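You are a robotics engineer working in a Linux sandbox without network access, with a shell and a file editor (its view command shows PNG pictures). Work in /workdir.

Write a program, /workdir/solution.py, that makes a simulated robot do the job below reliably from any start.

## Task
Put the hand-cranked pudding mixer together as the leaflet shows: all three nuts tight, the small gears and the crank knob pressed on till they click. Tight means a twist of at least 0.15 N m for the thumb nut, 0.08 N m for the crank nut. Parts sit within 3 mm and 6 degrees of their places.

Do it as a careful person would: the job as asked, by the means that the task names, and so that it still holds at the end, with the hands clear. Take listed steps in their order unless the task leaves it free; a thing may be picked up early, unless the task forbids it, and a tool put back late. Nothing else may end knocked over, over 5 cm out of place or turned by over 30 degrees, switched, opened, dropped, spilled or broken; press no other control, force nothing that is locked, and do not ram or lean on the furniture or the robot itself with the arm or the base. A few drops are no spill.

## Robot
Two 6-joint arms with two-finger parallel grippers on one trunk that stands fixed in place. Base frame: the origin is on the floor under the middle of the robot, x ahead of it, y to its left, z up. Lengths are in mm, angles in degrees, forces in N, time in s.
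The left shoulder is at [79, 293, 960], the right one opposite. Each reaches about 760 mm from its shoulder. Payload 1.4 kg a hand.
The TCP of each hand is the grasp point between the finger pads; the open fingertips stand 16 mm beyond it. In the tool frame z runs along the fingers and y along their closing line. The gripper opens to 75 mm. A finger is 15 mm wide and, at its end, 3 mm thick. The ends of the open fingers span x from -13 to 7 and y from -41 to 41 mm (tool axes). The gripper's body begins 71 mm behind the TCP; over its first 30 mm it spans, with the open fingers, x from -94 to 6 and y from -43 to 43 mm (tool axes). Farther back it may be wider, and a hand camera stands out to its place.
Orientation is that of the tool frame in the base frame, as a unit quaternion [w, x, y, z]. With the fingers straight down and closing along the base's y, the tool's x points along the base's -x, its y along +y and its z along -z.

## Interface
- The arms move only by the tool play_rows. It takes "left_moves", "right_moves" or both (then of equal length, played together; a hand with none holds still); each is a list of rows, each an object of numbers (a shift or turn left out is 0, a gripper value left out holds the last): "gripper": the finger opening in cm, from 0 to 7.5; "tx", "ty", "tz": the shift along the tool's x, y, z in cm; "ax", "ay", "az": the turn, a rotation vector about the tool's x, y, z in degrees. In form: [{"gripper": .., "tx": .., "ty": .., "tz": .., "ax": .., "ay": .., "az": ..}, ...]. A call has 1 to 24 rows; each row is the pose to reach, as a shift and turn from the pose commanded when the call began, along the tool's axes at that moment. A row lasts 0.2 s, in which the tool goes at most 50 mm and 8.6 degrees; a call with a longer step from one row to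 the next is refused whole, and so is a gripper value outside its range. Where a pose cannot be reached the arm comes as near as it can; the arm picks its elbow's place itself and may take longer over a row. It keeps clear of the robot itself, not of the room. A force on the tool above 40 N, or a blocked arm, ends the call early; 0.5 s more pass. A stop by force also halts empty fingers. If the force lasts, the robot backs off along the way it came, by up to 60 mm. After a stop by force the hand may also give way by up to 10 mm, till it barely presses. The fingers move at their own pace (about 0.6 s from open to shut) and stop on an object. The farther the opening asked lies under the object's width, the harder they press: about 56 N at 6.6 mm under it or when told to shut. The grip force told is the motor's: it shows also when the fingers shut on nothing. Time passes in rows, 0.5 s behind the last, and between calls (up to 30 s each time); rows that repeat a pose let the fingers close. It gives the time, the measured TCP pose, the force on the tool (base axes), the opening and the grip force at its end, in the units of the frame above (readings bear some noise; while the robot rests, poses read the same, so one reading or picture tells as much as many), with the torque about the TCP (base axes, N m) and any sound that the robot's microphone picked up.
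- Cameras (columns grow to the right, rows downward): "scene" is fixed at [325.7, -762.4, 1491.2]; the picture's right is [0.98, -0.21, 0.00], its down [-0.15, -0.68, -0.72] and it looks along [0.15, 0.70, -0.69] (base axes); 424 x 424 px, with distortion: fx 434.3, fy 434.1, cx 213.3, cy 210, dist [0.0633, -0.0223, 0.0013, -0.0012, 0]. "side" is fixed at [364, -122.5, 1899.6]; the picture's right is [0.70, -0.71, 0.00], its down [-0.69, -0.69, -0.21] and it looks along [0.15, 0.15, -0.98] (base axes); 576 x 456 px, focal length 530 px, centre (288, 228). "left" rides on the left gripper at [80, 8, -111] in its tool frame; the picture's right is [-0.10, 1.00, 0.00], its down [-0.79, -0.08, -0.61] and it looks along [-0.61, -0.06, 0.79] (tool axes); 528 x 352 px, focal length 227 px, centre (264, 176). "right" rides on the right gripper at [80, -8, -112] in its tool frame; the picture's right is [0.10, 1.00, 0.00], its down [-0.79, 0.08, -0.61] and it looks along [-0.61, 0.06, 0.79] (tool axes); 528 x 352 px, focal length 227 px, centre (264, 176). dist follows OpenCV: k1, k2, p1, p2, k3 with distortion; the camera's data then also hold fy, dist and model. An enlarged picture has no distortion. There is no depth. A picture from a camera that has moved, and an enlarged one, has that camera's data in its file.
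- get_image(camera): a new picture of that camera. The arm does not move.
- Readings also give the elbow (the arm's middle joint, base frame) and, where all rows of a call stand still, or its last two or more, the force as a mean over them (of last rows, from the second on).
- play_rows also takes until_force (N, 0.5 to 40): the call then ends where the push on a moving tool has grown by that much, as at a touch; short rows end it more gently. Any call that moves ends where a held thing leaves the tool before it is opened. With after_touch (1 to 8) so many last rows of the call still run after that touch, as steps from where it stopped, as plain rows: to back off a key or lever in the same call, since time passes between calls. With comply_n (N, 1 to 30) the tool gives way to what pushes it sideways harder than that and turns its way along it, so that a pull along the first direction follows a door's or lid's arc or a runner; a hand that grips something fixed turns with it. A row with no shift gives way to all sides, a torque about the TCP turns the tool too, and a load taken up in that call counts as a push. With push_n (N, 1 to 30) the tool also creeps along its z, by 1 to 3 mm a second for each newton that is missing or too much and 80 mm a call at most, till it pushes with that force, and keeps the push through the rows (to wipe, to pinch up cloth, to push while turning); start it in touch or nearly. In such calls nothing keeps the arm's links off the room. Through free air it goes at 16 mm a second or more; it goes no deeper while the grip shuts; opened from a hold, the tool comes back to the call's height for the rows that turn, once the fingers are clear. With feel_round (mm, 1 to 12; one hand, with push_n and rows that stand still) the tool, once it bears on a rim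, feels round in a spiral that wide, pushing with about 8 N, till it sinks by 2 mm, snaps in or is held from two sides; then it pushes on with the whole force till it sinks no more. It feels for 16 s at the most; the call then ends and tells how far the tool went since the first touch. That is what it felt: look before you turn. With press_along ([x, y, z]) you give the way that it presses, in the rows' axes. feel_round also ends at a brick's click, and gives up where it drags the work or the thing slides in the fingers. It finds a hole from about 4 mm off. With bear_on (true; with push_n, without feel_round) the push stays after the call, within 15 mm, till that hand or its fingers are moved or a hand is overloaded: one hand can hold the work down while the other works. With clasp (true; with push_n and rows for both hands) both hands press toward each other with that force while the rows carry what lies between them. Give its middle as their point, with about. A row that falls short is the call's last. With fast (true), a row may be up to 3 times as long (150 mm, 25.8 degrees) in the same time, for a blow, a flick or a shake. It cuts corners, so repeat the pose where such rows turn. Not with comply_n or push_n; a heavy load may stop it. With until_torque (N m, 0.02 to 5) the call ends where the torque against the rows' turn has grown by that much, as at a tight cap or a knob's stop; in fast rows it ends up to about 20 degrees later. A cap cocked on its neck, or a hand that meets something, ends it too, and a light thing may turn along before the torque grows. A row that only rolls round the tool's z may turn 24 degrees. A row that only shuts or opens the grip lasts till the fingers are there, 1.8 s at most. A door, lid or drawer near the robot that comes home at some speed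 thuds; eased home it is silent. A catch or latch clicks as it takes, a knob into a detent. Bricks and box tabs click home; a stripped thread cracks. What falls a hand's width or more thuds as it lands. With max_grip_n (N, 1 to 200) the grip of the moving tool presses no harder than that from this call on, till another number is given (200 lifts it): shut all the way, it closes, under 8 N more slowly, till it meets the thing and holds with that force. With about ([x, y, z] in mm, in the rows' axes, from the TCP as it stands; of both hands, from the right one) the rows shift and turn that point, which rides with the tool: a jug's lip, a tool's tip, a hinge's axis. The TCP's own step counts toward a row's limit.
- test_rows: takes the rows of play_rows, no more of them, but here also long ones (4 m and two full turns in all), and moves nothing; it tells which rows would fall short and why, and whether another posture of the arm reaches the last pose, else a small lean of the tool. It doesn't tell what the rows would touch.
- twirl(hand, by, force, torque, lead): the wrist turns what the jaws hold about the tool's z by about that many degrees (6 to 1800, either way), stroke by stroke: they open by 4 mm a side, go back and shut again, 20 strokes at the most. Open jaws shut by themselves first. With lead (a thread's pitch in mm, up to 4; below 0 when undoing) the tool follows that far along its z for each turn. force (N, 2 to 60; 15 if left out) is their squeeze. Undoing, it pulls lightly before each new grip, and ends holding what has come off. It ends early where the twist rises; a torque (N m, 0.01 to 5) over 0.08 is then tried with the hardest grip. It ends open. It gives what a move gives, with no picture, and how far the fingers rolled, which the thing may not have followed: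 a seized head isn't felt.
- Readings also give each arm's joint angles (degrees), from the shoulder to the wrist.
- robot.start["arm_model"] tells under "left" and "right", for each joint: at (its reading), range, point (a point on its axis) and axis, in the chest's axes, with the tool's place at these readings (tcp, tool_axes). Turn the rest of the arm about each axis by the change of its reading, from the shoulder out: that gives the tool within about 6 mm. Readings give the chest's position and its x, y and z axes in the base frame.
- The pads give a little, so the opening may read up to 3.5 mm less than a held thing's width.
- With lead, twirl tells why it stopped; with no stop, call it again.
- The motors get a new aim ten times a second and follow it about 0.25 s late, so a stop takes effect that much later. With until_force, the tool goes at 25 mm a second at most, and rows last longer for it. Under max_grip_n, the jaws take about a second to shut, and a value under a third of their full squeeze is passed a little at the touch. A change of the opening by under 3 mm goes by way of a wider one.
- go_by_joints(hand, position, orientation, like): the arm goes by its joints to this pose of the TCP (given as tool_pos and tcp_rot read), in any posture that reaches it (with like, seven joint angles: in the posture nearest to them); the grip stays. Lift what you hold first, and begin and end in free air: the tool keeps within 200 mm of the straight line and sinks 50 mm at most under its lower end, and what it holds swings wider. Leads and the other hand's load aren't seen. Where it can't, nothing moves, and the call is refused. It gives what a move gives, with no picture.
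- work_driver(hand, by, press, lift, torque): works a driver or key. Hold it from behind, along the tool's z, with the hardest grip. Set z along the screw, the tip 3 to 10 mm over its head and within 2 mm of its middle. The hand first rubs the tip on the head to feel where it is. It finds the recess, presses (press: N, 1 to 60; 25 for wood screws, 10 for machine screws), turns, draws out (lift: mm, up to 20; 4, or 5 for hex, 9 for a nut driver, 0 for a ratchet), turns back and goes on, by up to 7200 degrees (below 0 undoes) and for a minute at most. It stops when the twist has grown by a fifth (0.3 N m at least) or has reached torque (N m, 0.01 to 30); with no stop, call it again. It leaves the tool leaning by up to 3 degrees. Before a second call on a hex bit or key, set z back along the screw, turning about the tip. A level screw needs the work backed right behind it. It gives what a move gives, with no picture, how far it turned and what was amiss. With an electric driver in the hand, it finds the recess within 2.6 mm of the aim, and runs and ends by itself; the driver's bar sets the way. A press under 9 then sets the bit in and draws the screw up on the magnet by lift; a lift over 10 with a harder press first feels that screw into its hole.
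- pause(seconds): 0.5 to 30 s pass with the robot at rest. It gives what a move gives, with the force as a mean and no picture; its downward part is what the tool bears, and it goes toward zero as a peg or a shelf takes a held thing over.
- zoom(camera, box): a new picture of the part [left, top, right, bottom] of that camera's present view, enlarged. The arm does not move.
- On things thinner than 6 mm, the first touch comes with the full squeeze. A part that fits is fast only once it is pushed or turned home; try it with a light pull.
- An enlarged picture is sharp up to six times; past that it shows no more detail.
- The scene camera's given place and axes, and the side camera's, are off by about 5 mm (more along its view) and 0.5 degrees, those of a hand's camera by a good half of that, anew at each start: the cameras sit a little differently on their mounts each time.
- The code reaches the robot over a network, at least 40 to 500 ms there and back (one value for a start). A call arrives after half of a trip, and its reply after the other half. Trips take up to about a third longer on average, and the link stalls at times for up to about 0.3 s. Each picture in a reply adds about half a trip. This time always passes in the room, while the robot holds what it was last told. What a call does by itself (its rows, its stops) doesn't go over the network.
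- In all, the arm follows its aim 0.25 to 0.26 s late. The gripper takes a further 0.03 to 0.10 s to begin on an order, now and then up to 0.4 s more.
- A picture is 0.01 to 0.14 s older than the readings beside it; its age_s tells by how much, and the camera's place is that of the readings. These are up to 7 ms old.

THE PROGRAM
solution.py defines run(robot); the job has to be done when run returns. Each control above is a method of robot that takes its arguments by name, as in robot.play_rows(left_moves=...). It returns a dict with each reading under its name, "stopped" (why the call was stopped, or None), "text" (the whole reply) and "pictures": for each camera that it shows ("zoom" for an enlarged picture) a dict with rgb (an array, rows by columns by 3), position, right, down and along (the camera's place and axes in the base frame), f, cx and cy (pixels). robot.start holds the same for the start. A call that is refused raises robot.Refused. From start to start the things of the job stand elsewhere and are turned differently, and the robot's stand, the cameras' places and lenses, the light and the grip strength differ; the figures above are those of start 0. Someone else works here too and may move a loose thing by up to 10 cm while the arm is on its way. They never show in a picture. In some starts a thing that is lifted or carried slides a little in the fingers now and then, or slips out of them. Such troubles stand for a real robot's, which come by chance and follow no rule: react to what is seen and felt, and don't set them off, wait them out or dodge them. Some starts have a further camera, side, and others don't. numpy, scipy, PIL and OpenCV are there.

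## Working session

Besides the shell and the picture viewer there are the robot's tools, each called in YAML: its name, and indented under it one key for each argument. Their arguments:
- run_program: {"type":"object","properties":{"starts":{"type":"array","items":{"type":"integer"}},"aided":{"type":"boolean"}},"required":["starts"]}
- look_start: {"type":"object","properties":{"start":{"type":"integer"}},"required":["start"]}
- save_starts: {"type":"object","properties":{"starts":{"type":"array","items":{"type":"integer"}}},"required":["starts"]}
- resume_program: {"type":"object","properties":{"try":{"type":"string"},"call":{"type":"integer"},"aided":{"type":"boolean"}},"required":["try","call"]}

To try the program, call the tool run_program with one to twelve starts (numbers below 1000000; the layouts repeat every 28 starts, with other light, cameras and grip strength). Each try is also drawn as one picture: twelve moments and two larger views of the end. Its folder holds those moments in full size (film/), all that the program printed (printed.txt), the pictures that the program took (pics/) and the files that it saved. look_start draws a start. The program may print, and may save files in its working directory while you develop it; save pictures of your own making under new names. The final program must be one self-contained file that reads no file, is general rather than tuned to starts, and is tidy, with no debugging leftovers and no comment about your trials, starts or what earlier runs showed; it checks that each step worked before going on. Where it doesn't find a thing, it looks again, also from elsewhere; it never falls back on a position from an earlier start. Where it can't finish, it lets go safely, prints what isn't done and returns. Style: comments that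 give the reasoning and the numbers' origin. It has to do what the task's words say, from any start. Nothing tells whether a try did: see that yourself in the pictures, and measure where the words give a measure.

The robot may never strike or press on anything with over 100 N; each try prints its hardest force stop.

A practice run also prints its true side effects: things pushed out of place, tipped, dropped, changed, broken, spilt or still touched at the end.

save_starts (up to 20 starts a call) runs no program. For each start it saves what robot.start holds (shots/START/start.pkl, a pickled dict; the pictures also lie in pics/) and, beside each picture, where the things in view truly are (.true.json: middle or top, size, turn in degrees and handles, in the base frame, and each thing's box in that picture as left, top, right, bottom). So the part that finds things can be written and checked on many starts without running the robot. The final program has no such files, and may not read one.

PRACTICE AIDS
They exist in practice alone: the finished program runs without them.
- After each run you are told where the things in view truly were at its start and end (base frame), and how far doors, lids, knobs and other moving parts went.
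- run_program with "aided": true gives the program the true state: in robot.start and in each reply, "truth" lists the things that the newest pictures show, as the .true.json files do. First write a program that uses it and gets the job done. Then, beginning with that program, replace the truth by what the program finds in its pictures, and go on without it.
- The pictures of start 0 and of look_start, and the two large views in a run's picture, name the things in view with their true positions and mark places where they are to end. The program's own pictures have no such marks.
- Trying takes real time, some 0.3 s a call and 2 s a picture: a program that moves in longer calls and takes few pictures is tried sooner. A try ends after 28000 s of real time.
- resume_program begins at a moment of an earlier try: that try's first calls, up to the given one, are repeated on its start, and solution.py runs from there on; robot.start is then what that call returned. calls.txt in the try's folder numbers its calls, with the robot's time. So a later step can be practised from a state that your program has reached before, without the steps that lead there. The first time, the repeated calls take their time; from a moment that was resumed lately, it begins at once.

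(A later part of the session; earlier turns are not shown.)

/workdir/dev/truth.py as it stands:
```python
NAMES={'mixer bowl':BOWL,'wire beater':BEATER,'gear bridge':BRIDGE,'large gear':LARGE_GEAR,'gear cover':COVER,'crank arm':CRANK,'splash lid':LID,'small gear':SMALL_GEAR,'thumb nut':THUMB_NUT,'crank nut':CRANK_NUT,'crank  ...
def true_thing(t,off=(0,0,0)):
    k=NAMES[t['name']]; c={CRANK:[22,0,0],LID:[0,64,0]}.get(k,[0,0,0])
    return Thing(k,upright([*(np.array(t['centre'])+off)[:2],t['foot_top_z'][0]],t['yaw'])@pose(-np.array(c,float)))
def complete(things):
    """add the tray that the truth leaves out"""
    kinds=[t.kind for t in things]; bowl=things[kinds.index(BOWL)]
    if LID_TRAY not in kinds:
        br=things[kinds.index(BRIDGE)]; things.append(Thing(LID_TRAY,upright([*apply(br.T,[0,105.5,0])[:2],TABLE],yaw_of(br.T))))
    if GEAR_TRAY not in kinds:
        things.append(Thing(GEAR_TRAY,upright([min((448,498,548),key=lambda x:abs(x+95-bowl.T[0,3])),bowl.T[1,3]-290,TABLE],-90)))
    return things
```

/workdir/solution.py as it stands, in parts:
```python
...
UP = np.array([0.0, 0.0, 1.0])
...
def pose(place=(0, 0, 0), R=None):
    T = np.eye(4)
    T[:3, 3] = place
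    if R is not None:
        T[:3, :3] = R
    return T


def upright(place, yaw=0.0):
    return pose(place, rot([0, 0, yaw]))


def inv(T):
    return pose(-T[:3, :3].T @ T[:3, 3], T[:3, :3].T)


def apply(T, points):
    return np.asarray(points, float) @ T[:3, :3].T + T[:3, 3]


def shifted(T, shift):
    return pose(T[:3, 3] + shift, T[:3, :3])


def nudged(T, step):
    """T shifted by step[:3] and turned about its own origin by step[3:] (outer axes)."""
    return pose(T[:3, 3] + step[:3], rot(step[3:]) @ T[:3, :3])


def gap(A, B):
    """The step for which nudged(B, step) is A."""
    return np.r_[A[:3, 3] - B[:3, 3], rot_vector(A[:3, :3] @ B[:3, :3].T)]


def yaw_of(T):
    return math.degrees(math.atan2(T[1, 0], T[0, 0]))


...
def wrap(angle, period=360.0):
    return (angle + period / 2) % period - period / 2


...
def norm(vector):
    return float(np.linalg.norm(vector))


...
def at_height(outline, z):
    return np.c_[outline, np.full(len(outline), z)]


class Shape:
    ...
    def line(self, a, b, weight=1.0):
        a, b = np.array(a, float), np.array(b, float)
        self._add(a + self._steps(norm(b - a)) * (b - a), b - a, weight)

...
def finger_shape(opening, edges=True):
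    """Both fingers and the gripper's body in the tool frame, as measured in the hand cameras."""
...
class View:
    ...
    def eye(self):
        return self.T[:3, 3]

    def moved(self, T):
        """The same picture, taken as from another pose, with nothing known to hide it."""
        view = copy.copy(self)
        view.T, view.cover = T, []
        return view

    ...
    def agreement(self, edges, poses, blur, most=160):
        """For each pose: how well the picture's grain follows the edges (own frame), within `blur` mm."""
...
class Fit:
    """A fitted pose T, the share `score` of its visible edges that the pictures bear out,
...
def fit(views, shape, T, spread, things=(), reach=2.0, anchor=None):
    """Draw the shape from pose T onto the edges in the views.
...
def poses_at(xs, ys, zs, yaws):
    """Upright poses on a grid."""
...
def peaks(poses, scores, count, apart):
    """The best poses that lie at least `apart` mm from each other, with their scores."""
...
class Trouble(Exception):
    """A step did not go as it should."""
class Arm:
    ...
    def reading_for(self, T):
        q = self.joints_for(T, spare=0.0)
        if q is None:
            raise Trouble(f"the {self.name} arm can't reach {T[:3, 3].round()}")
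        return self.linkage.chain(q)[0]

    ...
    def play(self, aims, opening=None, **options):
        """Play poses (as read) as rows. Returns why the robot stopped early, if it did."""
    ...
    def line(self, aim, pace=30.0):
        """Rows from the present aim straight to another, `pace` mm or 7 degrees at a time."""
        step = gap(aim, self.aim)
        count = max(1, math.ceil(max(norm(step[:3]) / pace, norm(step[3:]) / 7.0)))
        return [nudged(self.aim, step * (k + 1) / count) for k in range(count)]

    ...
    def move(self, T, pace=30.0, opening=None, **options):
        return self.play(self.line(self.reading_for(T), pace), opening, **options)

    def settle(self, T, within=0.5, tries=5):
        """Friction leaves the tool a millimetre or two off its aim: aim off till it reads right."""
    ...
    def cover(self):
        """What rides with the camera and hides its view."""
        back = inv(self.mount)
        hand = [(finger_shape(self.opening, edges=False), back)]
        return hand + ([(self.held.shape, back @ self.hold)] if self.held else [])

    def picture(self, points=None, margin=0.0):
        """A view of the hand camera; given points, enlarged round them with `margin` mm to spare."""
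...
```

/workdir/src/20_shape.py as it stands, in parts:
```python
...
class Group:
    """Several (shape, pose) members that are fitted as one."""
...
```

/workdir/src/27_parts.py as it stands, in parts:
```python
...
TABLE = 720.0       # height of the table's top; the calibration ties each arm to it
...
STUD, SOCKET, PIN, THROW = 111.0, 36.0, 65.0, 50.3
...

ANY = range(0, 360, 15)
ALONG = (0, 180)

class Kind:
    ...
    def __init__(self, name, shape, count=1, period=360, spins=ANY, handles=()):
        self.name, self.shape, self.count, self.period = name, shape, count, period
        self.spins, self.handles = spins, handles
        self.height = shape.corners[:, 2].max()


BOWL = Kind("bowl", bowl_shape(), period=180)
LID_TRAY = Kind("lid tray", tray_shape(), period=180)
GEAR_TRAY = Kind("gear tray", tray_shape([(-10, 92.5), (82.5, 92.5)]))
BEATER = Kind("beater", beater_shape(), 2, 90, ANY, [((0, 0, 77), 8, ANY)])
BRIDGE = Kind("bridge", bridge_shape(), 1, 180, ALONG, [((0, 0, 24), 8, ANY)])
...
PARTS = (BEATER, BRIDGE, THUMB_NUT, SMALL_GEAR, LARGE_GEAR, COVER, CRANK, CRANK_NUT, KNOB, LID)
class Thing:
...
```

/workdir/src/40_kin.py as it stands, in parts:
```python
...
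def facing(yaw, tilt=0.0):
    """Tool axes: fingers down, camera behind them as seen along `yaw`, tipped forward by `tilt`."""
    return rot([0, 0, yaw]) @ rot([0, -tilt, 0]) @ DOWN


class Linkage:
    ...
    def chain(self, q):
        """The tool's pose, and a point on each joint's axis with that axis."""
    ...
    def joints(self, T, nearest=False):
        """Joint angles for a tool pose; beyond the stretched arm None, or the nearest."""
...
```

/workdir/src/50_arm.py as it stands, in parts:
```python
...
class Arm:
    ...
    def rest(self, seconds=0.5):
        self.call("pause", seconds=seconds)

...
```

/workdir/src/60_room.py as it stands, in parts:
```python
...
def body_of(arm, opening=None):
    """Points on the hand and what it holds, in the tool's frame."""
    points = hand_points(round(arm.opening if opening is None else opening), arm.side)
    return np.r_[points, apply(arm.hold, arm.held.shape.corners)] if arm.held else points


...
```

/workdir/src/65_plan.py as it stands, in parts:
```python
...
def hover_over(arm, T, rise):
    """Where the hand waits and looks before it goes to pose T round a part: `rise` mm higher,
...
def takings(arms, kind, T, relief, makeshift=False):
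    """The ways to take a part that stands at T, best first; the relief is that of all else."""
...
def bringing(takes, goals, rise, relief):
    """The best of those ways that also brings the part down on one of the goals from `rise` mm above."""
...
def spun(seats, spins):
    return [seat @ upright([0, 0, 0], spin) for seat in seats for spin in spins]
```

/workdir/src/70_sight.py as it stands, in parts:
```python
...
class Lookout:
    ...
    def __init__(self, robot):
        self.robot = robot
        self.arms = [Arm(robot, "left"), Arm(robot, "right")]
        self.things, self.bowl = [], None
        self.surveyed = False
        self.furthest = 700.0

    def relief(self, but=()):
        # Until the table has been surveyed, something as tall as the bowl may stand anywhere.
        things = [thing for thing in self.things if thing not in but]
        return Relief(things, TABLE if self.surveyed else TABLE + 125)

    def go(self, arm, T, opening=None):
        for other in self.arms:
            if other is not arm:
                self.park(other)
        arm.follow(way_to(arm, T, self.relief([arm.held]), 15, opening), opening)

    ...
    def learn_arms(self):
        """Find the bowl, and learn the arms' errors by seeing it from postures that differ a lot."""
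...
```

```bash
cd /workdir; python3 - <<'E'
p='/workdir/src/27_parts.py'; s=open(p).read()
s=s.replace('''        self.height = shape.corners[:, 2].max()
''','''        self.height = shape.corners[:, 2].max()
        self.points = np.concatenate([shape.corners] + [underside(corners) for corners in shape.hulls])
''')
s=s.replace('''ANY = range(0, 360, 15)
''','''def underside(corners):
    """A grid of points all over the foot of a convex piece."""
    outline = cv2.convexHull(corners[:, :2].astype(np.float32))
    xs, ys = (np.arange(low + 2, high, 8.0) for low, high in zip(corners.min(0)[:2], corners.max(0)[:2]))
    inside = [(x, y) for x in xs for y in ys if cv2.pointPolygonTest(outline, (x, y), False) > 0]
    return at_height(np.reshape(inside, (-1, 2)), corners[:, 2].min())


ANY = range(0, 360, 15)
''')
open(p,'w').write(s)
p='/workdir/src/60_room.py'; s=open(p).read()
s=s.replace("apply(arm.hold, arm.held.shape.corners)","apply(arm.hold, arm.held.kind.points)")
open(p,'w').write(s)
p='/workdir/src/70_sight.py'; s=open(p).read()
s=s.replace('''        self.things, self.bowl = [], None
''','''        self.things, self.bowl = [], None
        self.mounted = []       # the parts that are on the bowl, and go where it goes
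''')
s=s.rstrip('\n')+'''

    # ---- close looks ----

    def blockers(self, view, point, but=()):
        """The (shape, pose) of the things that may stand between the camera and a point."""
        found, sight = [], (point - view.eye)[:2]
        for thing in self.things:
            if thing not in but and not any(thing is arm.held for arm in self.arms):
                offset = (thing.T[:3, 3] - view.eye)[:2]
                nearest = sight * np.clip(offset @ sight / (sight @ sight), 0, 1)
                if norm(offset - nearest) < np.abs(thing.shape.corners[:, :2]).max() + 70:
                    found.append((thing.shape, thing.T))
        return found

    def search(self, view, thing, radius, swing=12.0):
        """The best fit of a standing thing within `radius` mm and `swing` degrees of its pose."""
        x, y, z = thing.T[:3, 3]
        blockers = self.blockers(view, thing.T[:3, 3], [thing])
        extent = np.abs(thing.shape.corners[:, :2]).max()
        swing, step = min(swing, thing.kind.period / 2), max(1.0, radius / 12)
        steps = np.arange(-radius, radius + 0.1, step)
        yaws = np.linspace(-swing, swing, 2 * math.ceil(math.radians(swing) * extent / step / 1.5) + 1)
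        poses = poses_at(x + steps, y + steps, [z], yaw_of(thing.T) + yaws)
        level = upright([x, y, z], yaw_of(thing.T))
        scores = view.agreement(view.outline(thing.shape, level, blockers), poses, 0.7 * step)
        spread = [4, 4, 1.2, 0.4, 0.4, 6 if thing.kind.period else 0.01]
        fits = [fit([view], thing.shape, T, spread, blockers, reach=1.5 * step) for T, _ in peaks(poses, scores, 2, 3)]
        return max(fits + [Fit(thing.T)], key=lambda found: found.score)

    def look_at(self, arm, thing, radius=7.0):
        """A close look at a standing thing from where the hand is."""
        view = arm.picture(apply(thing.T, thing.shape.corners), radius + 2)
        found = self.search(view, thing, radius)
        debug("look", thing.kind.name, round(found.score, 2), gap(found.T, thing.T))
        if found.score > 0.45:
            thing.T = found.T
        return found.score > 0.45

    def mixer(self):
        """The bowl with what is on it, as one shape. The beaters are loose, and are left out."""
        back = inv(self.bowl.T)
        return Group([(thing.shape, back @ thing.T) for thing in [self.bowl] + self.mounted if thing.kind is not BEATER])

    def shift_mixer(self, T):
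        change = T @ inv(self.bowl.T)
        for thing in [self.bowl] + self.mounted:
            thing.T = change @ thing.T

    def sight_mixer(self, views, reach=4.0):
        level = upright([*self.bowl.T[:2, 3], TABLE], yaw_of(self.bowl.T))
        found = fit(views, self.mixer(), self.bowl.T, [5, 5, 2, 0.5, 0.5, 3], reach=reach, anchor=level)
        debug("mixer", round(found.score, 2), gap(found.T, self.bowl.T), found.T[2, 3].round(1))
        if found.score > 0.45:
            self.shift_mixer(found.T)
        return found.score > 0.45

    def sight_held(self, arm, views, spread, reach=2.0):
        """Measure how the part lies in the fingers."""
        views = [view.moved(arm.mount) for view in views]
        fingers = [(finger_shape(arm.opening + 1.6, edges=False), np.eye(4))]
        found = fit(views, arm.held.shape, arm.hold, spread, fingers, reach)
        debug("held", round(found.score, 2), gap(found.T, arm.hold), arm.opening)
        if found.score > 0.4:
            arm.hold = found.T
        return found.score > 0.4


'''
open(p,'w').write(s)
E
cat > src/80_hands.py <<'E'
# ======================================================================================
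# Taking, carrying and putting down
# ======================================================================================

def levelled(T, yaw=None):
    return upright(T[:3, 3], yaw_of(T) if yaw is None else yaw)


class Handler(Lookout):

    def pick(self, thing, arm, grip):
        """Take a standing part. The hand keeps its planned heading where the part is round."""
        yaw = yaw_of(thing.T) if thing.kind.spins is ANY else None

        def tool():
            return levelled(thing.T, yaw) @ inv(grip.hold)

        self.go(arm, hover_over(arm, tool(), grip.rise), grip.gape)
        if not self.look_at(arm, thing):
            raise Trouble(f"the {thing.kind.name} is not where it was")
        arm.move(hover_over(arm, tool(), grip.rise))
        arm.settle(hover_over(arm, tool(), grip.rise), 1.0)
        arm.move(tool(), pace=10)
        arm.settle(tool(), 0.7)
        debug("down", gap(arm.T, tool()))
        self.look_at(arm, thing, 3)
        arm.settle(tool(), 0.7)
        debug("down", gap(arm.T, tool()))
        arm.play([arm.aim] * 2, 0)
        debug("shut", gap(arm.T, tool()), arm.opening, arm.reply[arm.name + "_grip_force"])
        if not grip.width - 4.5 < arm.opening < grip.width + 2:
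            raise Trouble(f"the fingers did not get hold of the {thing.kind.name}")
        hold = inv(arm.T) @ thing.T
        # The fingers have drawn the handle to the middle between them.
        arm.held, arm.hold = thing, shifted(hold, [0, -apply(hold, thing.kind.handles[grip.handle][0])[1], 0])
        arm.move(hover_over(arm, tool(), 15), pace=6)
        view = arm.picture(apply(arm.T @ arm.hold, thing.shape.corners), 5)
        self.sight_held(arm, [view], [1, 1, 1, 2, 2, 2])

    def let_go(self, arm, gape, rise):
        thing = arm.held
        thing.T, arm.held = arm.T @ arm.hold, None
        arm.play([arm.aim] * 2, gape)
        arm.move(hover_over(arm, arm.T, rise), pace=8)

    def put_down(self, arm, grip, T):
        thing, tool = arm.held, T @ inv(arm.hold)
        self.go(arm, shifted(tool, 12 * UP))
        arm.settle(shifted(tool, 12 * UP), 1.5)
        arm.play(arm.line(shifted(arm.aim, -13.5 * UP), 4))
        debug("put", gap(arm.T, tool), arm.force)
        self.let_go(arm, grip.gape, grip.rise)
        thing.T = upright([*thing.T[:2, 3], T[2, 3]], yaw_of(thing.T))
        self.look_at(arm, thing)

    def align(self, arm, seat, above, within=0.4, tries=4):
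        """Bring the held part to `above` mm over its seat (a pose in the bowl's frame), by sight."""
        for k in range(tries):
            goal = shifted(self.bowl.T @ seat, above * UP)
            tool = goal @ inv(arm.hold)
            arm.play(arm.line(nudged(arm.aim, gap(arm.reading_for(tool), arm.read)), 10))
            arm.settle(tool, 0.4)
            wide = arm.picture()
            close = arm.picture(apply(arm.T @ arm.hold, arm.held.shape.corners), 12)
            wide.T = close.T
            self.sight_held(arm, [close], [1, 1, 1, 2, 2, 2])
            wide.cover = close.cover = arm.cover()
            self.sight_mixer([wide, close])
            miss = gap(arm.T @ arm.hold, shifted(self.bowl.T @ seat, above * UP))
            debug("align", miss)
            if norm(miss[:2]) < within and norm(miss[3:]) < 1:
                break


E
cat > dev/state.py <<'E'
import base64, zlib
KINDS={k.name:k for k in PARTS+(BOWL,LID_TRAY,GEAR_TRAY)}
def dump(L,tag):
    th=L.things
    d=dict(things=[(t.kind.name,t.T) for t in th],mounted=[th.index(t) for t in L.mounted],
        start={k:L.robot.start0[k] for k in('arm_model','chest position')},
        arms=[dict({k:getattr(a,k) for k in('errors','aim','mount','told_mount','hold')},held=th.index(a.held) if a.held else None) for a in L.arms],
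        attrs={k:v for k,v in vars(L).items() if isinstance(v,(int,float,bool,np.ndarray,np.floating))})
    n=len(L.robot.log)-1+L.robot.before
    d['calls']=n; pickle.dump(d,open(f'state_{tag}.pkl','wb')); debug('== STATE',tag,'call',n)
def restore(cls,robot,blob):
    d=pickle.loads(zlib.decompress(base64.b64decode(blob)))
    st=dict(robot._r.pause(seconds=0.5)); st.update(d['start'])
    st['pictures']={n:robot._r.get_image(camera=n)['pictures'][n] for n in('left','right')}
    robot.start=robot.start0=st; robot.before=d['calls']+3
    L=cls(robot); L.things=[Thing(KINDS[n],T) for n,T in d['things']]; L.mounted=[L.things[i] for i in d['mounted']]
    L.bowl=[t for t in L.things if t.kind is BOWL][0]; vars(L).update(d['attrs'])
    for a,s in zip(L.arms,d['arms']):
        vars(a).update(s); a.held=None if s['held'] is None else L.things[s['held']]; a.told_mounts=[a.told_mount]
    return L
def truth_of(L,kind,near=None):
    """true pose relative to the bowl of the things of that kind (centre offset, tilt)"""
    T=L.robot.seen; b=[t for t in T if t['name']=='mixer bowl'][0]; B=inv(upright(np.array(b['centre'])-[0,0,56],b['yaw']))
    return [(apply(B,t['centre']).round(1).tolist(),round(wrap(t['yaw']-b['yaw'])),t['tilt'],t['foot_top_z']) for t in T if NAMES.get(t['name']) is kind]
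def aided_things(L):
    tr=[t for t in L.robot.seen if t['name'] in NAMES]; b=[t for t in tr if t['name']=='mixer bowl'][0]
    off=L.bowl.T[:3,3]+56*UP-b['centre']
    if abs(wrap(yaw_of(L.bowl.T)-b['yaw']))>90: L.bowl.T=L.bowl.T@upright([0,0,0],180)
    th=[true_thing(t,off) for t in tr if t is not b]; have={t.kind for t in th}
    lay=min(LAYOUTS.values(),key=lambda l:norm(np.array(l['bowl'][:2])-b['centre'][:2])+norm(np.array(l['bridge'][:2])-[t for t in tr if t['name']=='gear bridge'][0]['centre'][:2]))
    for k in(LID_TRAY,GEAR_TRAY):
        if k not in have: x,y,yaw=lay[k.name]; th.append(Thing(k,upright([x+off[0],y+off[1],TABLE],yaw)))
    L.things=[L.bowl]+th; L.surveyed=True
E
cat > dev/tap.py <<'E'

import pickle, time
np.set_printoptions(suppress=True, linewidth=200, precision=2)
def debug(*a):
    with open('debug.txt','a') as f: print(*a,file=f)
class Tap:
    """records calls"""
    def __init__(s, robot):
        s._r = robot; s.start = s.start0 = robot.start; s.Refused = robot.Refused; s.log = [('start', {}, None)]; s.truth = robot.start.get('truth'); s.before=0
        s.seen=list(s.truth or []); s.pics=0
    def __getattr__(s, name):
        f = getattr(s._r, name)
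        def g(**kw):
            try: r = f(**kw)
            except s.Refused as e:
                debug('REFUSED',name,e); raise
            s.log.append((name, kw, None))
            extra=[l for l in r['text'].split('\n') if not any(k in l for k in('time:','_tool_pos','_tcp_rot','_contact_force','_moment','_grip_','_joint angles','_elbow','chest','joints allow','.png','age_s'))]
            if extra and name not in('get_image','zoom'): debug('   >>',len(s.log)-1+s.before,name,' | '.join(extra)[:400])
            if r.get('truth'):
                s.truth = r['truth']; names={t['name'] for t in s.truth}
                s.seen=list(s.truth)+[t for t in s.seen if t['name'] not in names]
            s.last=r
            return r
        return g
E
cat > dev/build.py <<'E'
#!/usr/bin/env python3
"""build.py exp.py [state.pkl]"""
import sys,glob,pickle,base64,zlib,math
src=''.join(open(f).read() for f in sorted(glob.glob('/workdir/src/*.py')))
L={s:{n:(round(float(T[0,3])),round(float(T[1,3])),round(math.degrees(math.atan2(T[1,0],T[0,0])))) for n,T in l if n in('bowl','bridge','lid tray','gear tray')} for s,l in pickle.load(open('/workdir/dev/layouts.pkl','rb')).items()}
src+=''.join(open('/workdir/dev/'+f).read() for f in('tap.py','truth.py','state.py'))+f'\nLAYOUTS={L}\n'
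blob=None
if len(sys.argv)>2:
    raw=open(sys.argv[2],'rb').read(); blob=base64.b64encode(zlib.compress(raw)).decode(); print('call',pickle.loads(raw)['calls'])
src+=f'BLOB={blob!r}\n'+open(sys.argv[1]).read()
compile(src,'solution','exec'); open('/workdir/solution.py','w').write(src)
E
cat > dev/e1.py <<'E'
def trace(L,arm,seat,depths,pace=2):
    base=arm.aim; z0=(arm.T@arm.hold)[2,3]-(L.bowl.T@seat)[2,3]
    for d in depths:
        arm.play(arm.line(shifted(base,(d-z0)*UP),pace)+[shifted(base,(d-z0)*UP)]*2)
        debug('  cmd',d,'at',gap(arm.T@arm.hold,L.bowl.T@seat),'F',arm.force)
def run(robot):
    robot=Tap(robot); L=Handler(robot); L.learn_arms(); aided_things(L); dump(L,'cal')
    for way in(1,-1):
        seat=pose([way*SOCKET,0,7])
        th=[t for t in L.things if t.kind is BEATER and t not in L.mounted][0]
        rel=L.relief([th]); m=bringing(takings(L.arms,th.kind,th.T,rel),spun([L.bowl.T@seat],ANY),25,rel)
        debug('plan',m.arm.name,m.grip.tilt,m.cost); arm=m.arm
        L.pick(th,arm,m.grip)
        tool=m.goal@inv(m.grip.hold); seat=seat@upright([0,0,0],yaw_of(inv(L.bowl.T)@tool@arm.hold))
        L.go(arm,shifted(L.bowl.T@seat,30*UP)@inv(arm.hold))
        L.align(arm,seat,24); dump(L,f'aligned{way}')
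        trace(L,arm,seat,[18,14,8,2,0,-2,-4,0])
        L.let_go(arm,m.grip.gape,35); L.mounted.append(th)
        v=arm.picture(); L.sight_mixer([v]); L.look_at(arm,th,4); debug('true',truth_of(L,BEATER)); dump(L,f'beater{way}')
    seat=pose([0,0,90]); th=[t for t in L.things if t.kind is BRIDGE][0]
    rel=L.relief([th]); m=bringing(takings(L.arms,th.kind,th.T,rel),spun([L.bowl.T@seat],ALONG),28,rel)
    debug('plan',m.arm.name,m.grip.tilt,m.cost); arm=m.arm; seat=inv(L.bowl.T)@m.goal
    L.pick(th,arm,m.grip)
    L.go(arm,shifted(L.bowl.T@seat,32*UP)@inv(arm.hold))
    L.align(arm,seat,26); dump(L,'bridge_aligned')
    trace(L,arm,seat,[20,18,14,8,2,0,-2,-4,0])
    v=arm.picture(); debug('true',truth_of(L,BRIDGE),truth_of(L,BEATER)); dump(L,'bridge_down')
E
python3 dev/build.py dev/e1.py
```

```text
(no output)
```

run_program:
  starts: [5,2]
  aided: true

```text
start 5: the program crashed; ended at 125 s after 105 calls; force stops 0; side effects: none; picture: runs/012_start5/film.png
truly, at the start (base frame, mm): mixer bowl middle [540.0, 208.0, 776.0], turned -90.0 degrees; wire beater middle [625.0, -167.0, 772.0], turned 39.0 degrees; wire beater middle [537.0, -288.0, 772.0], turned -15.0 degrees; gear bridge middle [312.0, 511.0, 751.0], turned -90.0 degrees; large gear middle [386.0, 232.0, 737.0], turned 88.0 degrees; gear cover middle [448.0, -51.0, 735.0], turned -90.0 degrees; crank arm middle [446.0, -261.0, 731.0], turned 159.0 degrees; splash lid middle [409.0, 542.0, 738.0], turned -90.0 degrees; splash lid middle [507.0, 542.0, 738.0], turned -90.0 degrees; small gear middle [383.0, -58.0, 732.0], turned 97.0 degrees; small gear middle [400.0, 105.0, 728.0], turned 94.0 degrees; thumb nut middle [360.0, -204.0, 731.0], turned -86.0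 degrees; thumb nut middle [300.0, 173.0, 727.0], turned 173.0 degrees; crank knob middle [400.0, 288.0, 738.0], turned 33.0 degrees; grey lid tray middle [417.0, 510.0, 726.0], turned -90.0 degrees; grey gear tray middle [448.0, -96.0, 732.0], turned -90.0 degrees
truly, at the end (base frame, mm): mixer bowl middle [540.0, 208.0, 776.0], turned -90.0 degrees; wire beater middle [541.0, 172.0, 779.0], turned 75.0 degrees; wire beater middle [537.0, -288.0, 772.0], turned -15.0 degrees; gear bridge middle [312.0, 511.0, 751.0], turned -90.0 degrees; large gear middle [386.0, 232.0, 737.0], turned 88.0 degrees; gear cover middle [448.0, -51.0, 735.0], turned -90.0 degrees; crank arm middle [446.0, -261.0, 731.0], turned 159.0 degrees; splash lid middle [409.0, 542.0, 738.0], turned -90.0 degrees; splash lid middle [507.0, 542.0, 738.0], turned -90.0 degrees; small gear middle [383.0, -58.0, 732.0], turned 97.0 degrees; small gear middle [400.0, 105.0, 728.0], turned 94.0 degrees; thumb nut middle [360.0, -204.0, 731.0], turned -86.0 degrees; thumb nut middle [300.0, 173.0, 727.0], turned 173.0 degrees; crank nut middle [551.0, 402.0, 730.0], turned 166.0 degrees; crank knob middle [400.0, 288.0, 738.0], turned 33.0 degrees; mixer leaflet middle [785.0, 308.0, 853.0], turned -83.0 degrees
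Traceback (most recent call last):
  File "solution.py", line 1609, in run
    debug('plan',m.arm.name,m.grip.tilt,m.cost); arm=m.arm
                 ^^^^^
AttributeError: 'NoneType' object has no attribute 'arm'

start 2: the program crashed; ended at 101 s after 69 calls; force stops 0; side effects: hw beater0 is still touched; picture: runs/012_start2/film.png
truly, at the start (base frame, mm): mixer bowl middle [549.0, 99.0, 776.0], turned -90.0 degrees; wire beater middle [616.0, -82.0, 772.0], turned -59.0 degrees; wire beater middle [322.0, -326.0, 776.0], turned -131.0 degrees; gear bridge middle [382.0, 428.0, 751.0], turned -85.0 degrees; large gear middle [673.0, -215.0, 737.0], turned -26.0 degrees; gear cover middle [442.0, -217.0, 735.0], turned 117.0 degrees; crank arm middle [591.0, -408.0, 731.0], turned -11.0 degrees; splash lid middle [476.0, 469.0, 738.0], turned -85.0 degrees; splash lid middle [574.0, 477.0, 738.0], turned -85.0 degrees; small gear middle [280.0, -150.0, 728.0], turned 27.0 degrees; small gear middle [375.0, 66.0, 728.0], turned -178.0 degrees; thumb nut middle [570.0, -307.0, 731.0], turned -76.0 degrees; thumb nut middle [308.0, -41.0, 727.0], turned 119.0 degrees; crank nut middle [304.0, 227.0, 726.0], turned 118.0 degrees; crank knob middle [383.0, 146.0, 738.0], turned -130.0 degrees; grey gear tray middle [448.0, -196.0, 732.0], turned -90.0 degrees
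truly, at the end (base frame, mm): mixer bowl middle [549.0, 99.0, 776.0], turned -90.0 degrees; wire beater middle [614.0, -83.0, 784.0], turned -59.0 degrees; wire beater middle [322.0, -326.0, 776.0], turned -131.0 degrees; gear bridge middle [382.0, 428.0, 751.0], turned -85.0 degrees; large gear middle [673.0, -215.0, 737.0], turned -26.0 degrees; gear cover middle [442.0, -217.0, 735.0], turned 117.0 degrees; crank arm middle [591.0, -408.0, 731.0], turned -11.0 degrees; splash lid middle [476.0, 469.0, 738.0], turned -85.0 degrees; splash lid middle [574.0, 477.0, 738.0], turned -85.0 degrees; small gear middle [280.0, -150.0, 728.0], turned 27.0 degrees; small gear middle [375.0, 66.0, 728.0], turned -178.0 degrees; thumb nut middle [570.0, -307.0, 731.0], turned -76.0 degrees; thumb nut middle [308.0, -41.0, 727.0], turned 119.0 degrees; crank nut middle [304.0, 227.0, 726.0], turned 118.0 degrees; crank knob middle [383.0, 146.0, 738.0], turned -130.0 degrees; grey gear tray middle [448.0, -196.0, 732.0], turned -90.0 degrees
Traceback (most recent call last):
  File "solution.py", line 1612, in run
    L.go(arm,shifted(L.bowl.T@seat,30*UP)@inv(arm.hold))
    ~~~~^^^^^^^^^^^^^^^^^^^^^^^^^^^^^^^^^^^^^^^^^^^^^^^^
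  File "solution.py", line 1293, in go
    arm.follow(way_to(arm, T, self.relief([arm.held]), 15, opening), opening)
               ~~~~~~^^^^^^^^^^^^^^^^^^^^^^^^^^^^^^^^^^^^^^^^^^^^^^
  File "solution.py", line 1137, in way_to
    raise Trouble(f"the {arm.name} arm has no clear way to {T[:3, 3].round()}")
<run_path>.Trouble: the right arm has no clear way to [540.  66. 850.]
```

```bash
cd /workdir; grep -v '^cal' runs/012_start5/debug.txt; echo; grep -v '^cal' runs/012_start2/debug.txt | tail -12
```

```text
   >> 1 play_rows left_mean force: [-0.6, -0.23, 0.67] | right_mean force: [0.05, -0.01, -0.32]
   >> 2 play_rows left_mean force: [-0.53, -0.64, 0.25] | right_mean force: [-0.06, -0.15, -0.18]
   >> 5 play_rows left_mean force: [-4.19, 0.73, -0.77] | right_mean force: [-0.29, 0.17, -0.28]
   >> 8 pause left_mean force: [-2.75, 0.42, -0.35] | right_mean force: [-0.16, 0.43, 0.04]
mount 0.96 [ 3.08 -1.23 -0.84 -0.03  0.14  0.13]
   >> 9 play_rows left_mean force: [1.63, 0.89, 0.26] | right_mean force: [-0.13, 0.26, -0.28]
   >> 12 pause left_mean force: [1.39, 0.75, -0.18] | right_mean force: [0.01, 0.36, -0.21]
   >> 13 play_rows left_mean force: [-0.53, 1.13, 0.52] | right_mean force: [-0.29, 0.14, -0.33]
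   >> 16 pause left_mean force: [-0.12, 0.76, 1.07] | right_mean force: [-0.16, 0.46, -0.24]
   >> 17 play_rows left_mean force: [-4.48, -0.83, -1.04] | right_mean force: [0.08, 0.17, -0.04]
   >> 20 pause left_mean force: [-3.83, -0.63, -0.67] | right_mean force: [-0.02, 0.48, -0.14]
   >> 21 play_rows left_mean force: [1.7, 0.67, -0.59] | right_mean force: [-0.12, 0.15, -0.1]
   >> 24 pause left_mean force: [0.89, 0.19, -1.03] | right_mean force: [-0.22, 0.19, 0.08]
   >> 25 play_rows left_mean force: [-1.8, 2.46, -0.36] | right_mean force: [-0.21, 0.35, -0.2]
   >> 28 pause left_mean force: [-0.12, 0.74, -0.08] | right_mean force: [-0.27, 0.02, -0.07]
mount 0.93 [ 3.23 -1.3  -1.19 -0.01  0.32  0.12]
[-0.   -0.   -1.88  0.01 -0.73 -0.   -0.    0.1  -0.    0.68 -0.54  3.54  0.    0.04  0.01  0.28  0.7   0.    0.    0.06  0.  ] [0.6 0.3 0.4 0.4 0.4 0.3] [537.3 207.4 720. ]
   >> 29 play_rows left_mean force: [1.64, 1.9, 0.75] | right_mean force: [-0.3, 0.04, 0.02]
   >> 30 play_rows left_mean force: [0.99, 1.47, 0.25] | right_mean force: [-3.85, -3.8, -1.63]
   >> 33 pause left_mean force: [1.08, 1.12, 0.57] | right_mean force: [-2.63, -2.81, -0.79]
mount 0.92 [ 0.31  0.12 -3.53 -0.45 -0.12  0.11]
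   >> 34 play_rows left_mean force: [0.9, 1.03, 0.31] | right_mean force: [2.32, 2.41, -0.34]
   >> 37 pause left_mean force: [0.71, 1.07, 0.34] | right_mean force: [1.79, 1.97, -0.33]
   >> 38 play_rows left_mean force: [0.68, 0.92, 0.24] | right_mean force: [-1.76, -3.4, -0.27]
   >> 41 pause left_mean force: [0.85, 0.55, 0.34] | right_mean force: [-1.44, -2.84, -0.54]
   >> 42 play_rows left_mean force: [0.71, 0.7, 0.09] | right_mean force: [-0.61, -0.47, -0.65]
   >> 45 pause left_mean force: [0.92, 0.73, 0.03] | right_mean force: [-1.52, -0.55, -0.72]
   >> 46 play_rows left_mean force: [0.64, 0.59, 0.16] | right_mean force: [-0.53, -0.38, -0.07]
   >> 49 pause left_mean force: [0.4, 0.65, 0.04] | right_mean force: [1.34, 1.27, 0.61]
   >> 50 play_rows left_mean force: [0.43, 0.41, -0.02] | right_mean force: [1.16, 2.71, 0.06]
   >> 53 pause left_mean force: [0.44, 0.41, 0.02] | right_mean force: [1.17, 2.48, 0.25]
mount 0.92 [ 1.39  0.77 -3.5  -0.22 -0.39  0.18]
[-1.36  1.99 -0.61 -0.24 -0.92 -0.   -0.19  0.3   0.16  0.39 -0.39  0.95  0.    0.03  0.03  0.31  0.97  0.    0.1   0.02  0.  ] [0.6 0.3 0.4 0.5 0.4 0.3 0.5 0.3 0.2 0.4 0.4 0.5] [539.  207.6 720. ]
== STATE cal call 53
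plan right 45 3.770010521851979
look beater 0.78 [-1.89  0.31 -1.01 -0.14 -0.31  0.12]
down [ 0.    0.17 -0.02 -0.08 -0.09  0.18]
look beater 0.81 [ 0.52  0.13  0.5  -0.03 -0.05 -0.06]
down [-0.32 -0.15 -0.22 -0.06 -0.24  0.19]
   >> 63 play_rows left_mean force: [0.24, 0.21, -0.04] | right_mean force: [-3.57, -0.87, 0.49]
shut [ 0.17 -0.25  0.19 -0.09  0.12  0.18] 6.5 51.9
held 0.81 [ 0.09  0.59  0.21 -0.04  0.21  0.51] 6.5
held 0.74 [-0.02  0.12  0.07 -0.1  -0.01 -0.01] 6.5
mixer 0.69 [ 0.17 -0.29  0.11 -0.08 -0.01  0.03] 720.1
align [ 0.95  0.96  1.48  0.25 -0.16  0.1 ]
held 0.62 [ 0.05 -0.02 -0.   -0.04  0.05 -0.06] 6.5
mixer 0.69 [-0.68  1.29  0.89  0.02 -0.09  0.11] 721.0
align [-1.79 -1.81 -4.5  -0.39  0.41  0.09]
held 0.72 [-0.01  0.1   0.05 -0.05  0.04  0.08] 6.5
mixer 0.69 [ 0.3  -0.21  0.11  0.05  0.04 -0.04] 721.1
align [-0.31 -0.74  0.47 -0.18 -0.   -0.23]
held 0.65 [-0.05 -0.07  0.01  0.03 -0.13 -0.09] 6.5
mixer 0.69 [-0.07 -0.    0.71  0.05 -0.02 -0.05] 721.8
align [-0.64 -1.24 -3.26 -0.27 -0.04 -0.13]
== STATE aligned1 call 93
   >> 94 play_rows left_mean force: [0.36, 0.01, 0.35] | right_mean force: [-0.09, -0.73, -0.89]
  cmd 18 at [-0.48 -1.56 19.32 -0.28 -0.05 -0.21] F [ 0.5  0.  -1.5]
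   >> 95 play_rows left_mean force: [-0.25, 0.09, -0.2] | right_mean force: [3.85, 4.11, -0.7]
  cmd 14 at [ 1.42 -0.47 16.35  0.06 -0.3  -0.13] F [ 4.3  4.2 -0.3]
   >> 96 play_rows left_mean force: [-0.25, 0.07, -0.07] | right_mean force: [-2.22, -2.12, 0.08]
  cmd 8 at [ 1.4   1.25 14.55  0.27 -0.53 -0.04] F [-1.7 -1.9  0.6]
   >> 97 play_rows left_mean force: [0.03, -0.01, -0.21] | right_mean force: [0.45, 0.31, -0.32]
  cmd 2 at [ 0.47  1.17  6.45  0.25 -0.49 -0.08] F [-0.3  0.6 -1.5]
   >> 98 play_rows left_mean force: [0.02, 0.07, 0.08] | right_mean force: [3.13, 2.6, -0.88]
  cmd 0 at [ 0.58  1.11  3.25  0.25 -0.49 -0.08] F [ 3.3  3.6 -1.2]
   >> 99 play_rows left_mean force: [-0.09, 0.25, -0.01] | right_mean force: [3.26, 2.66, -1.07]
  cmd -2 at [ 1.13  0.39  1.76  0.19 -0.52 -0.22] F [4.3 2.7 0.3]
   >> 100 play_rows left_mean force: [0.21, -0.06, 0.24] | right_mean force: [0.24, 0.0, -0.43]
  cmd -4 at [ 0.84  0.65 -0.04  0.19 -0.52 -0.22] F [ 3.1  4.  -0.6]
   >> 101 play_rows left_mean force: [0.31, 0.19, 0.15] | right_mean force: [-0.99, -1.07, -0.46]
  cmd 0 at [ 1.23  0.81  3.25  0.19 -0.52 -0.22] F [ 3.4  3.3 -0.8]
   >> 102 play_rows left_mean force: [0.43, 0.08, -0.07] | right_mean force: [0.13, 0.14, 0.05]
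mixer 0.68 [-0.03 -1.19 -2.35 -0.19  0.17 -0.04] 719.5
look beater 0.74 [-0.01  0.37 -3.84  0.    0.13  0.23]
true [([36.0, 1.0, 59.0], 165, 0, [727.0, 831.0]), ([496.0, -3.0, 52.0], 75, 0, [720.0, 824.0])]
== STATE beater1 call 105

mount 0.92 [ 0.89 -1.88 -0.53  0.11 -0.11 -0.18]
[ 4.96  0.47 -1.35 -0.08 -0.84 -0.   -0.34  0.73 -0.21  2.05  2.54 -0.66  0.    0.03  0.01  0.3   0.83 -0.   -0.05 -0.02 -0.  ] [0.6 0.7 0.3 0.5 0.8 0.4 0.3 0.4 0.7 0.4 0.4 0.6] [542.7 104.9 720. ]
== STATE cal call 53
plan right 30 2.5661478225209846
   >> 54 play_rows left_mean force: [-0.18, -0.16, -0.13] | right_mean force: [-5.48, -2.56, -0.26]
look beater 0.77 [ 2.44  1.74 -2.    0.09 -0.21  0.38]
down [-0.6  -0.33  0.09  0.08  0.11  0.15]
look beater 0.78 [ 0.5  -0.78  0.57  0.04 -0.12 -0.05]
down [ 1.11  0.08  1.56  0.06 -0.12 -0.1 ]
   >> 67 play_rows left_mean force: [-0.1, -0.13, -0.21] | right_mean force: [-2.2, -0.91, 0.53]
shut [ 0.21  0.06  0.78 -0.07  0.01 -0.14] 6.6 57.0
held 0.78 [ 0.19  0.35 -1.34 -0.34  0.14 -0.24] 6.6
```

```bash
cd /workdir; sed -i "s/'joints allow',/'joints allow','mean force',/" dev/tap.py; cat > dev/e2.py <<'E'
def run(robot):
    robot=Tap(robot); L=restore(Handler,robot,BLOB); arm=L.arms[1]; K=arm.linkage; log=[]
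    def note(tag):
        qa=K.joints(arm.aim); qr=K.joints(arm.read,True); log.append((tag,arm.reply['time'],qa,qr,arm.force,gap(arm.read,arm.aim)))
    for name,T in(('far',pose([640,-20,900],facing(25,45))),('near',pose([420,-100,880],facing(30,0)))):
        L.go(arm,T); note(name+' arrive'); base=arm.aim; q0=K.joints(base)
        for k in range(4): arm.rest(); note('pause')
        for k in range(5): arm.play([arm.aim]); note('null1')
        for k in range(3): arm.play([arm.aim]*6); note('null6')
        for j in(0,1,2,3):
            for d in(.1,.2,.3,.4,.5,.6,.5,.4,.3,.2,.1,0):
                q=q0.copy(); q[j]+=d; arm.play([K.chain(q)[0]]); note(f'j{j} {d}')
        for rep in range(2):
          for pace,n in((10,0),(2,0),(.5,0),(2,4)):
            for z in(-8,0):
                A=shifted(base,[0,0,z]); arm.play(arm.line(A,pace)+[A]*n); note(f'z{z} pace{pace} n{n}')
    pickle.dump(log,open('out.pkl','wb'))
E
python3 dev/build.py dev/e2.py runs/012_start5/state_cal.pkl
```

```text
call 53
```

resume_program:
  try: "012_start5"
  call: 53

```text
start 5: the program ran to its end; ended at 256 s after 157 calls; force stops 0; side effects: none; picture: runs/013_start5/film.png
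truly, at the start (base frame, mm): mixer bowl middle [540.0, 208.0, 776.0], turned -90.0 degrees; wire beater middle [625.0, -167.0, 772.0], turned 39.0 degrees; wire beater middle [537.0, -288.0, 772.0], turned -15.0 degrees; gear bridge middle [312.0, 511.0, 751.0], turned -90.0 degrees; large gear middle [386.0, 232.0, 737.0], turned 88.0 degrees; gear cover middle [448.0, -51.0, 735.0], turned -90.0 degrees; crank arm middle [446.0, -261.0, 731.0], turned 159.0 degrees; splash lid middle [409.0, 542.0, 738.0], turned -90.0 degrees; splash lid middle [507.0, 542.0, 738.0], turned -90.0 degrees; small gear middle [383.0, -58.0, 732.0], turned 97.0 degrees; small gear middle [400.0, 105.0, 728.0], turned 94.0 degrees; thumb nut middle [360.0, -204.0, 731.0], turned -86.0 degrees; thumb nut middle [300.0, 173.0, 727.0], turned 173.0 degrees; crank knob middle [400.0, 288.0, 738.0], turned 33.0 degrees; grey lid tray middle [417.0, 510.0, 726.0], turned -90.0 degrees; grey gear tray middle [448.0, -96.0, 732.0], turned -90.0 degrees
truly, at the end (base frame, mm): mixer bowl middle [540.0, 208.0, 776.0], turned -90.0 degrees; wire beater middle [625.0, -167.0, 772.0], turned 39.0 degrees; wire beater middle [537.0, -288.0, 772.0], turned -15.0 degrees; gear bridge middle [312.0, 511.0, 751.0], turned -90.0 degrees; large gear middle [386.0, 232.0, 737.0], turned 88.0 degrees; gear cover middle [448.0, -51.0, 735.0], turned -90.0 degrees; crank arm middle [446.0, -261.0, 731.0], turned 159.0 degrees; splash lid middle [409.0, 542.0, 738.0], turned -90.0 degrees; splash lid middle [507.0, 542.0, 738.0], turned -90.0 degrees; small gear middle [383.0, -58.0, 732.0], turned 97.0 degrees; small gear middle [400.0, 105.0, 728.0], turned 94.0 degrees; thumb nut middle [360.0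, -204.0, 731.0], turned -86.0 degrees; thumb nut middle [300.0, 173.0, 727.0], turned 173.0 degrees; crank nut middle [551.0, 402.0, 730.0], turned 166.0 degrees; crank knob middle [400.0, 288.0, 738.0], turned 33.0 degrees; grey gear tray middle [448.0, -96.0, 732.0], turned -90.0 degrees
```

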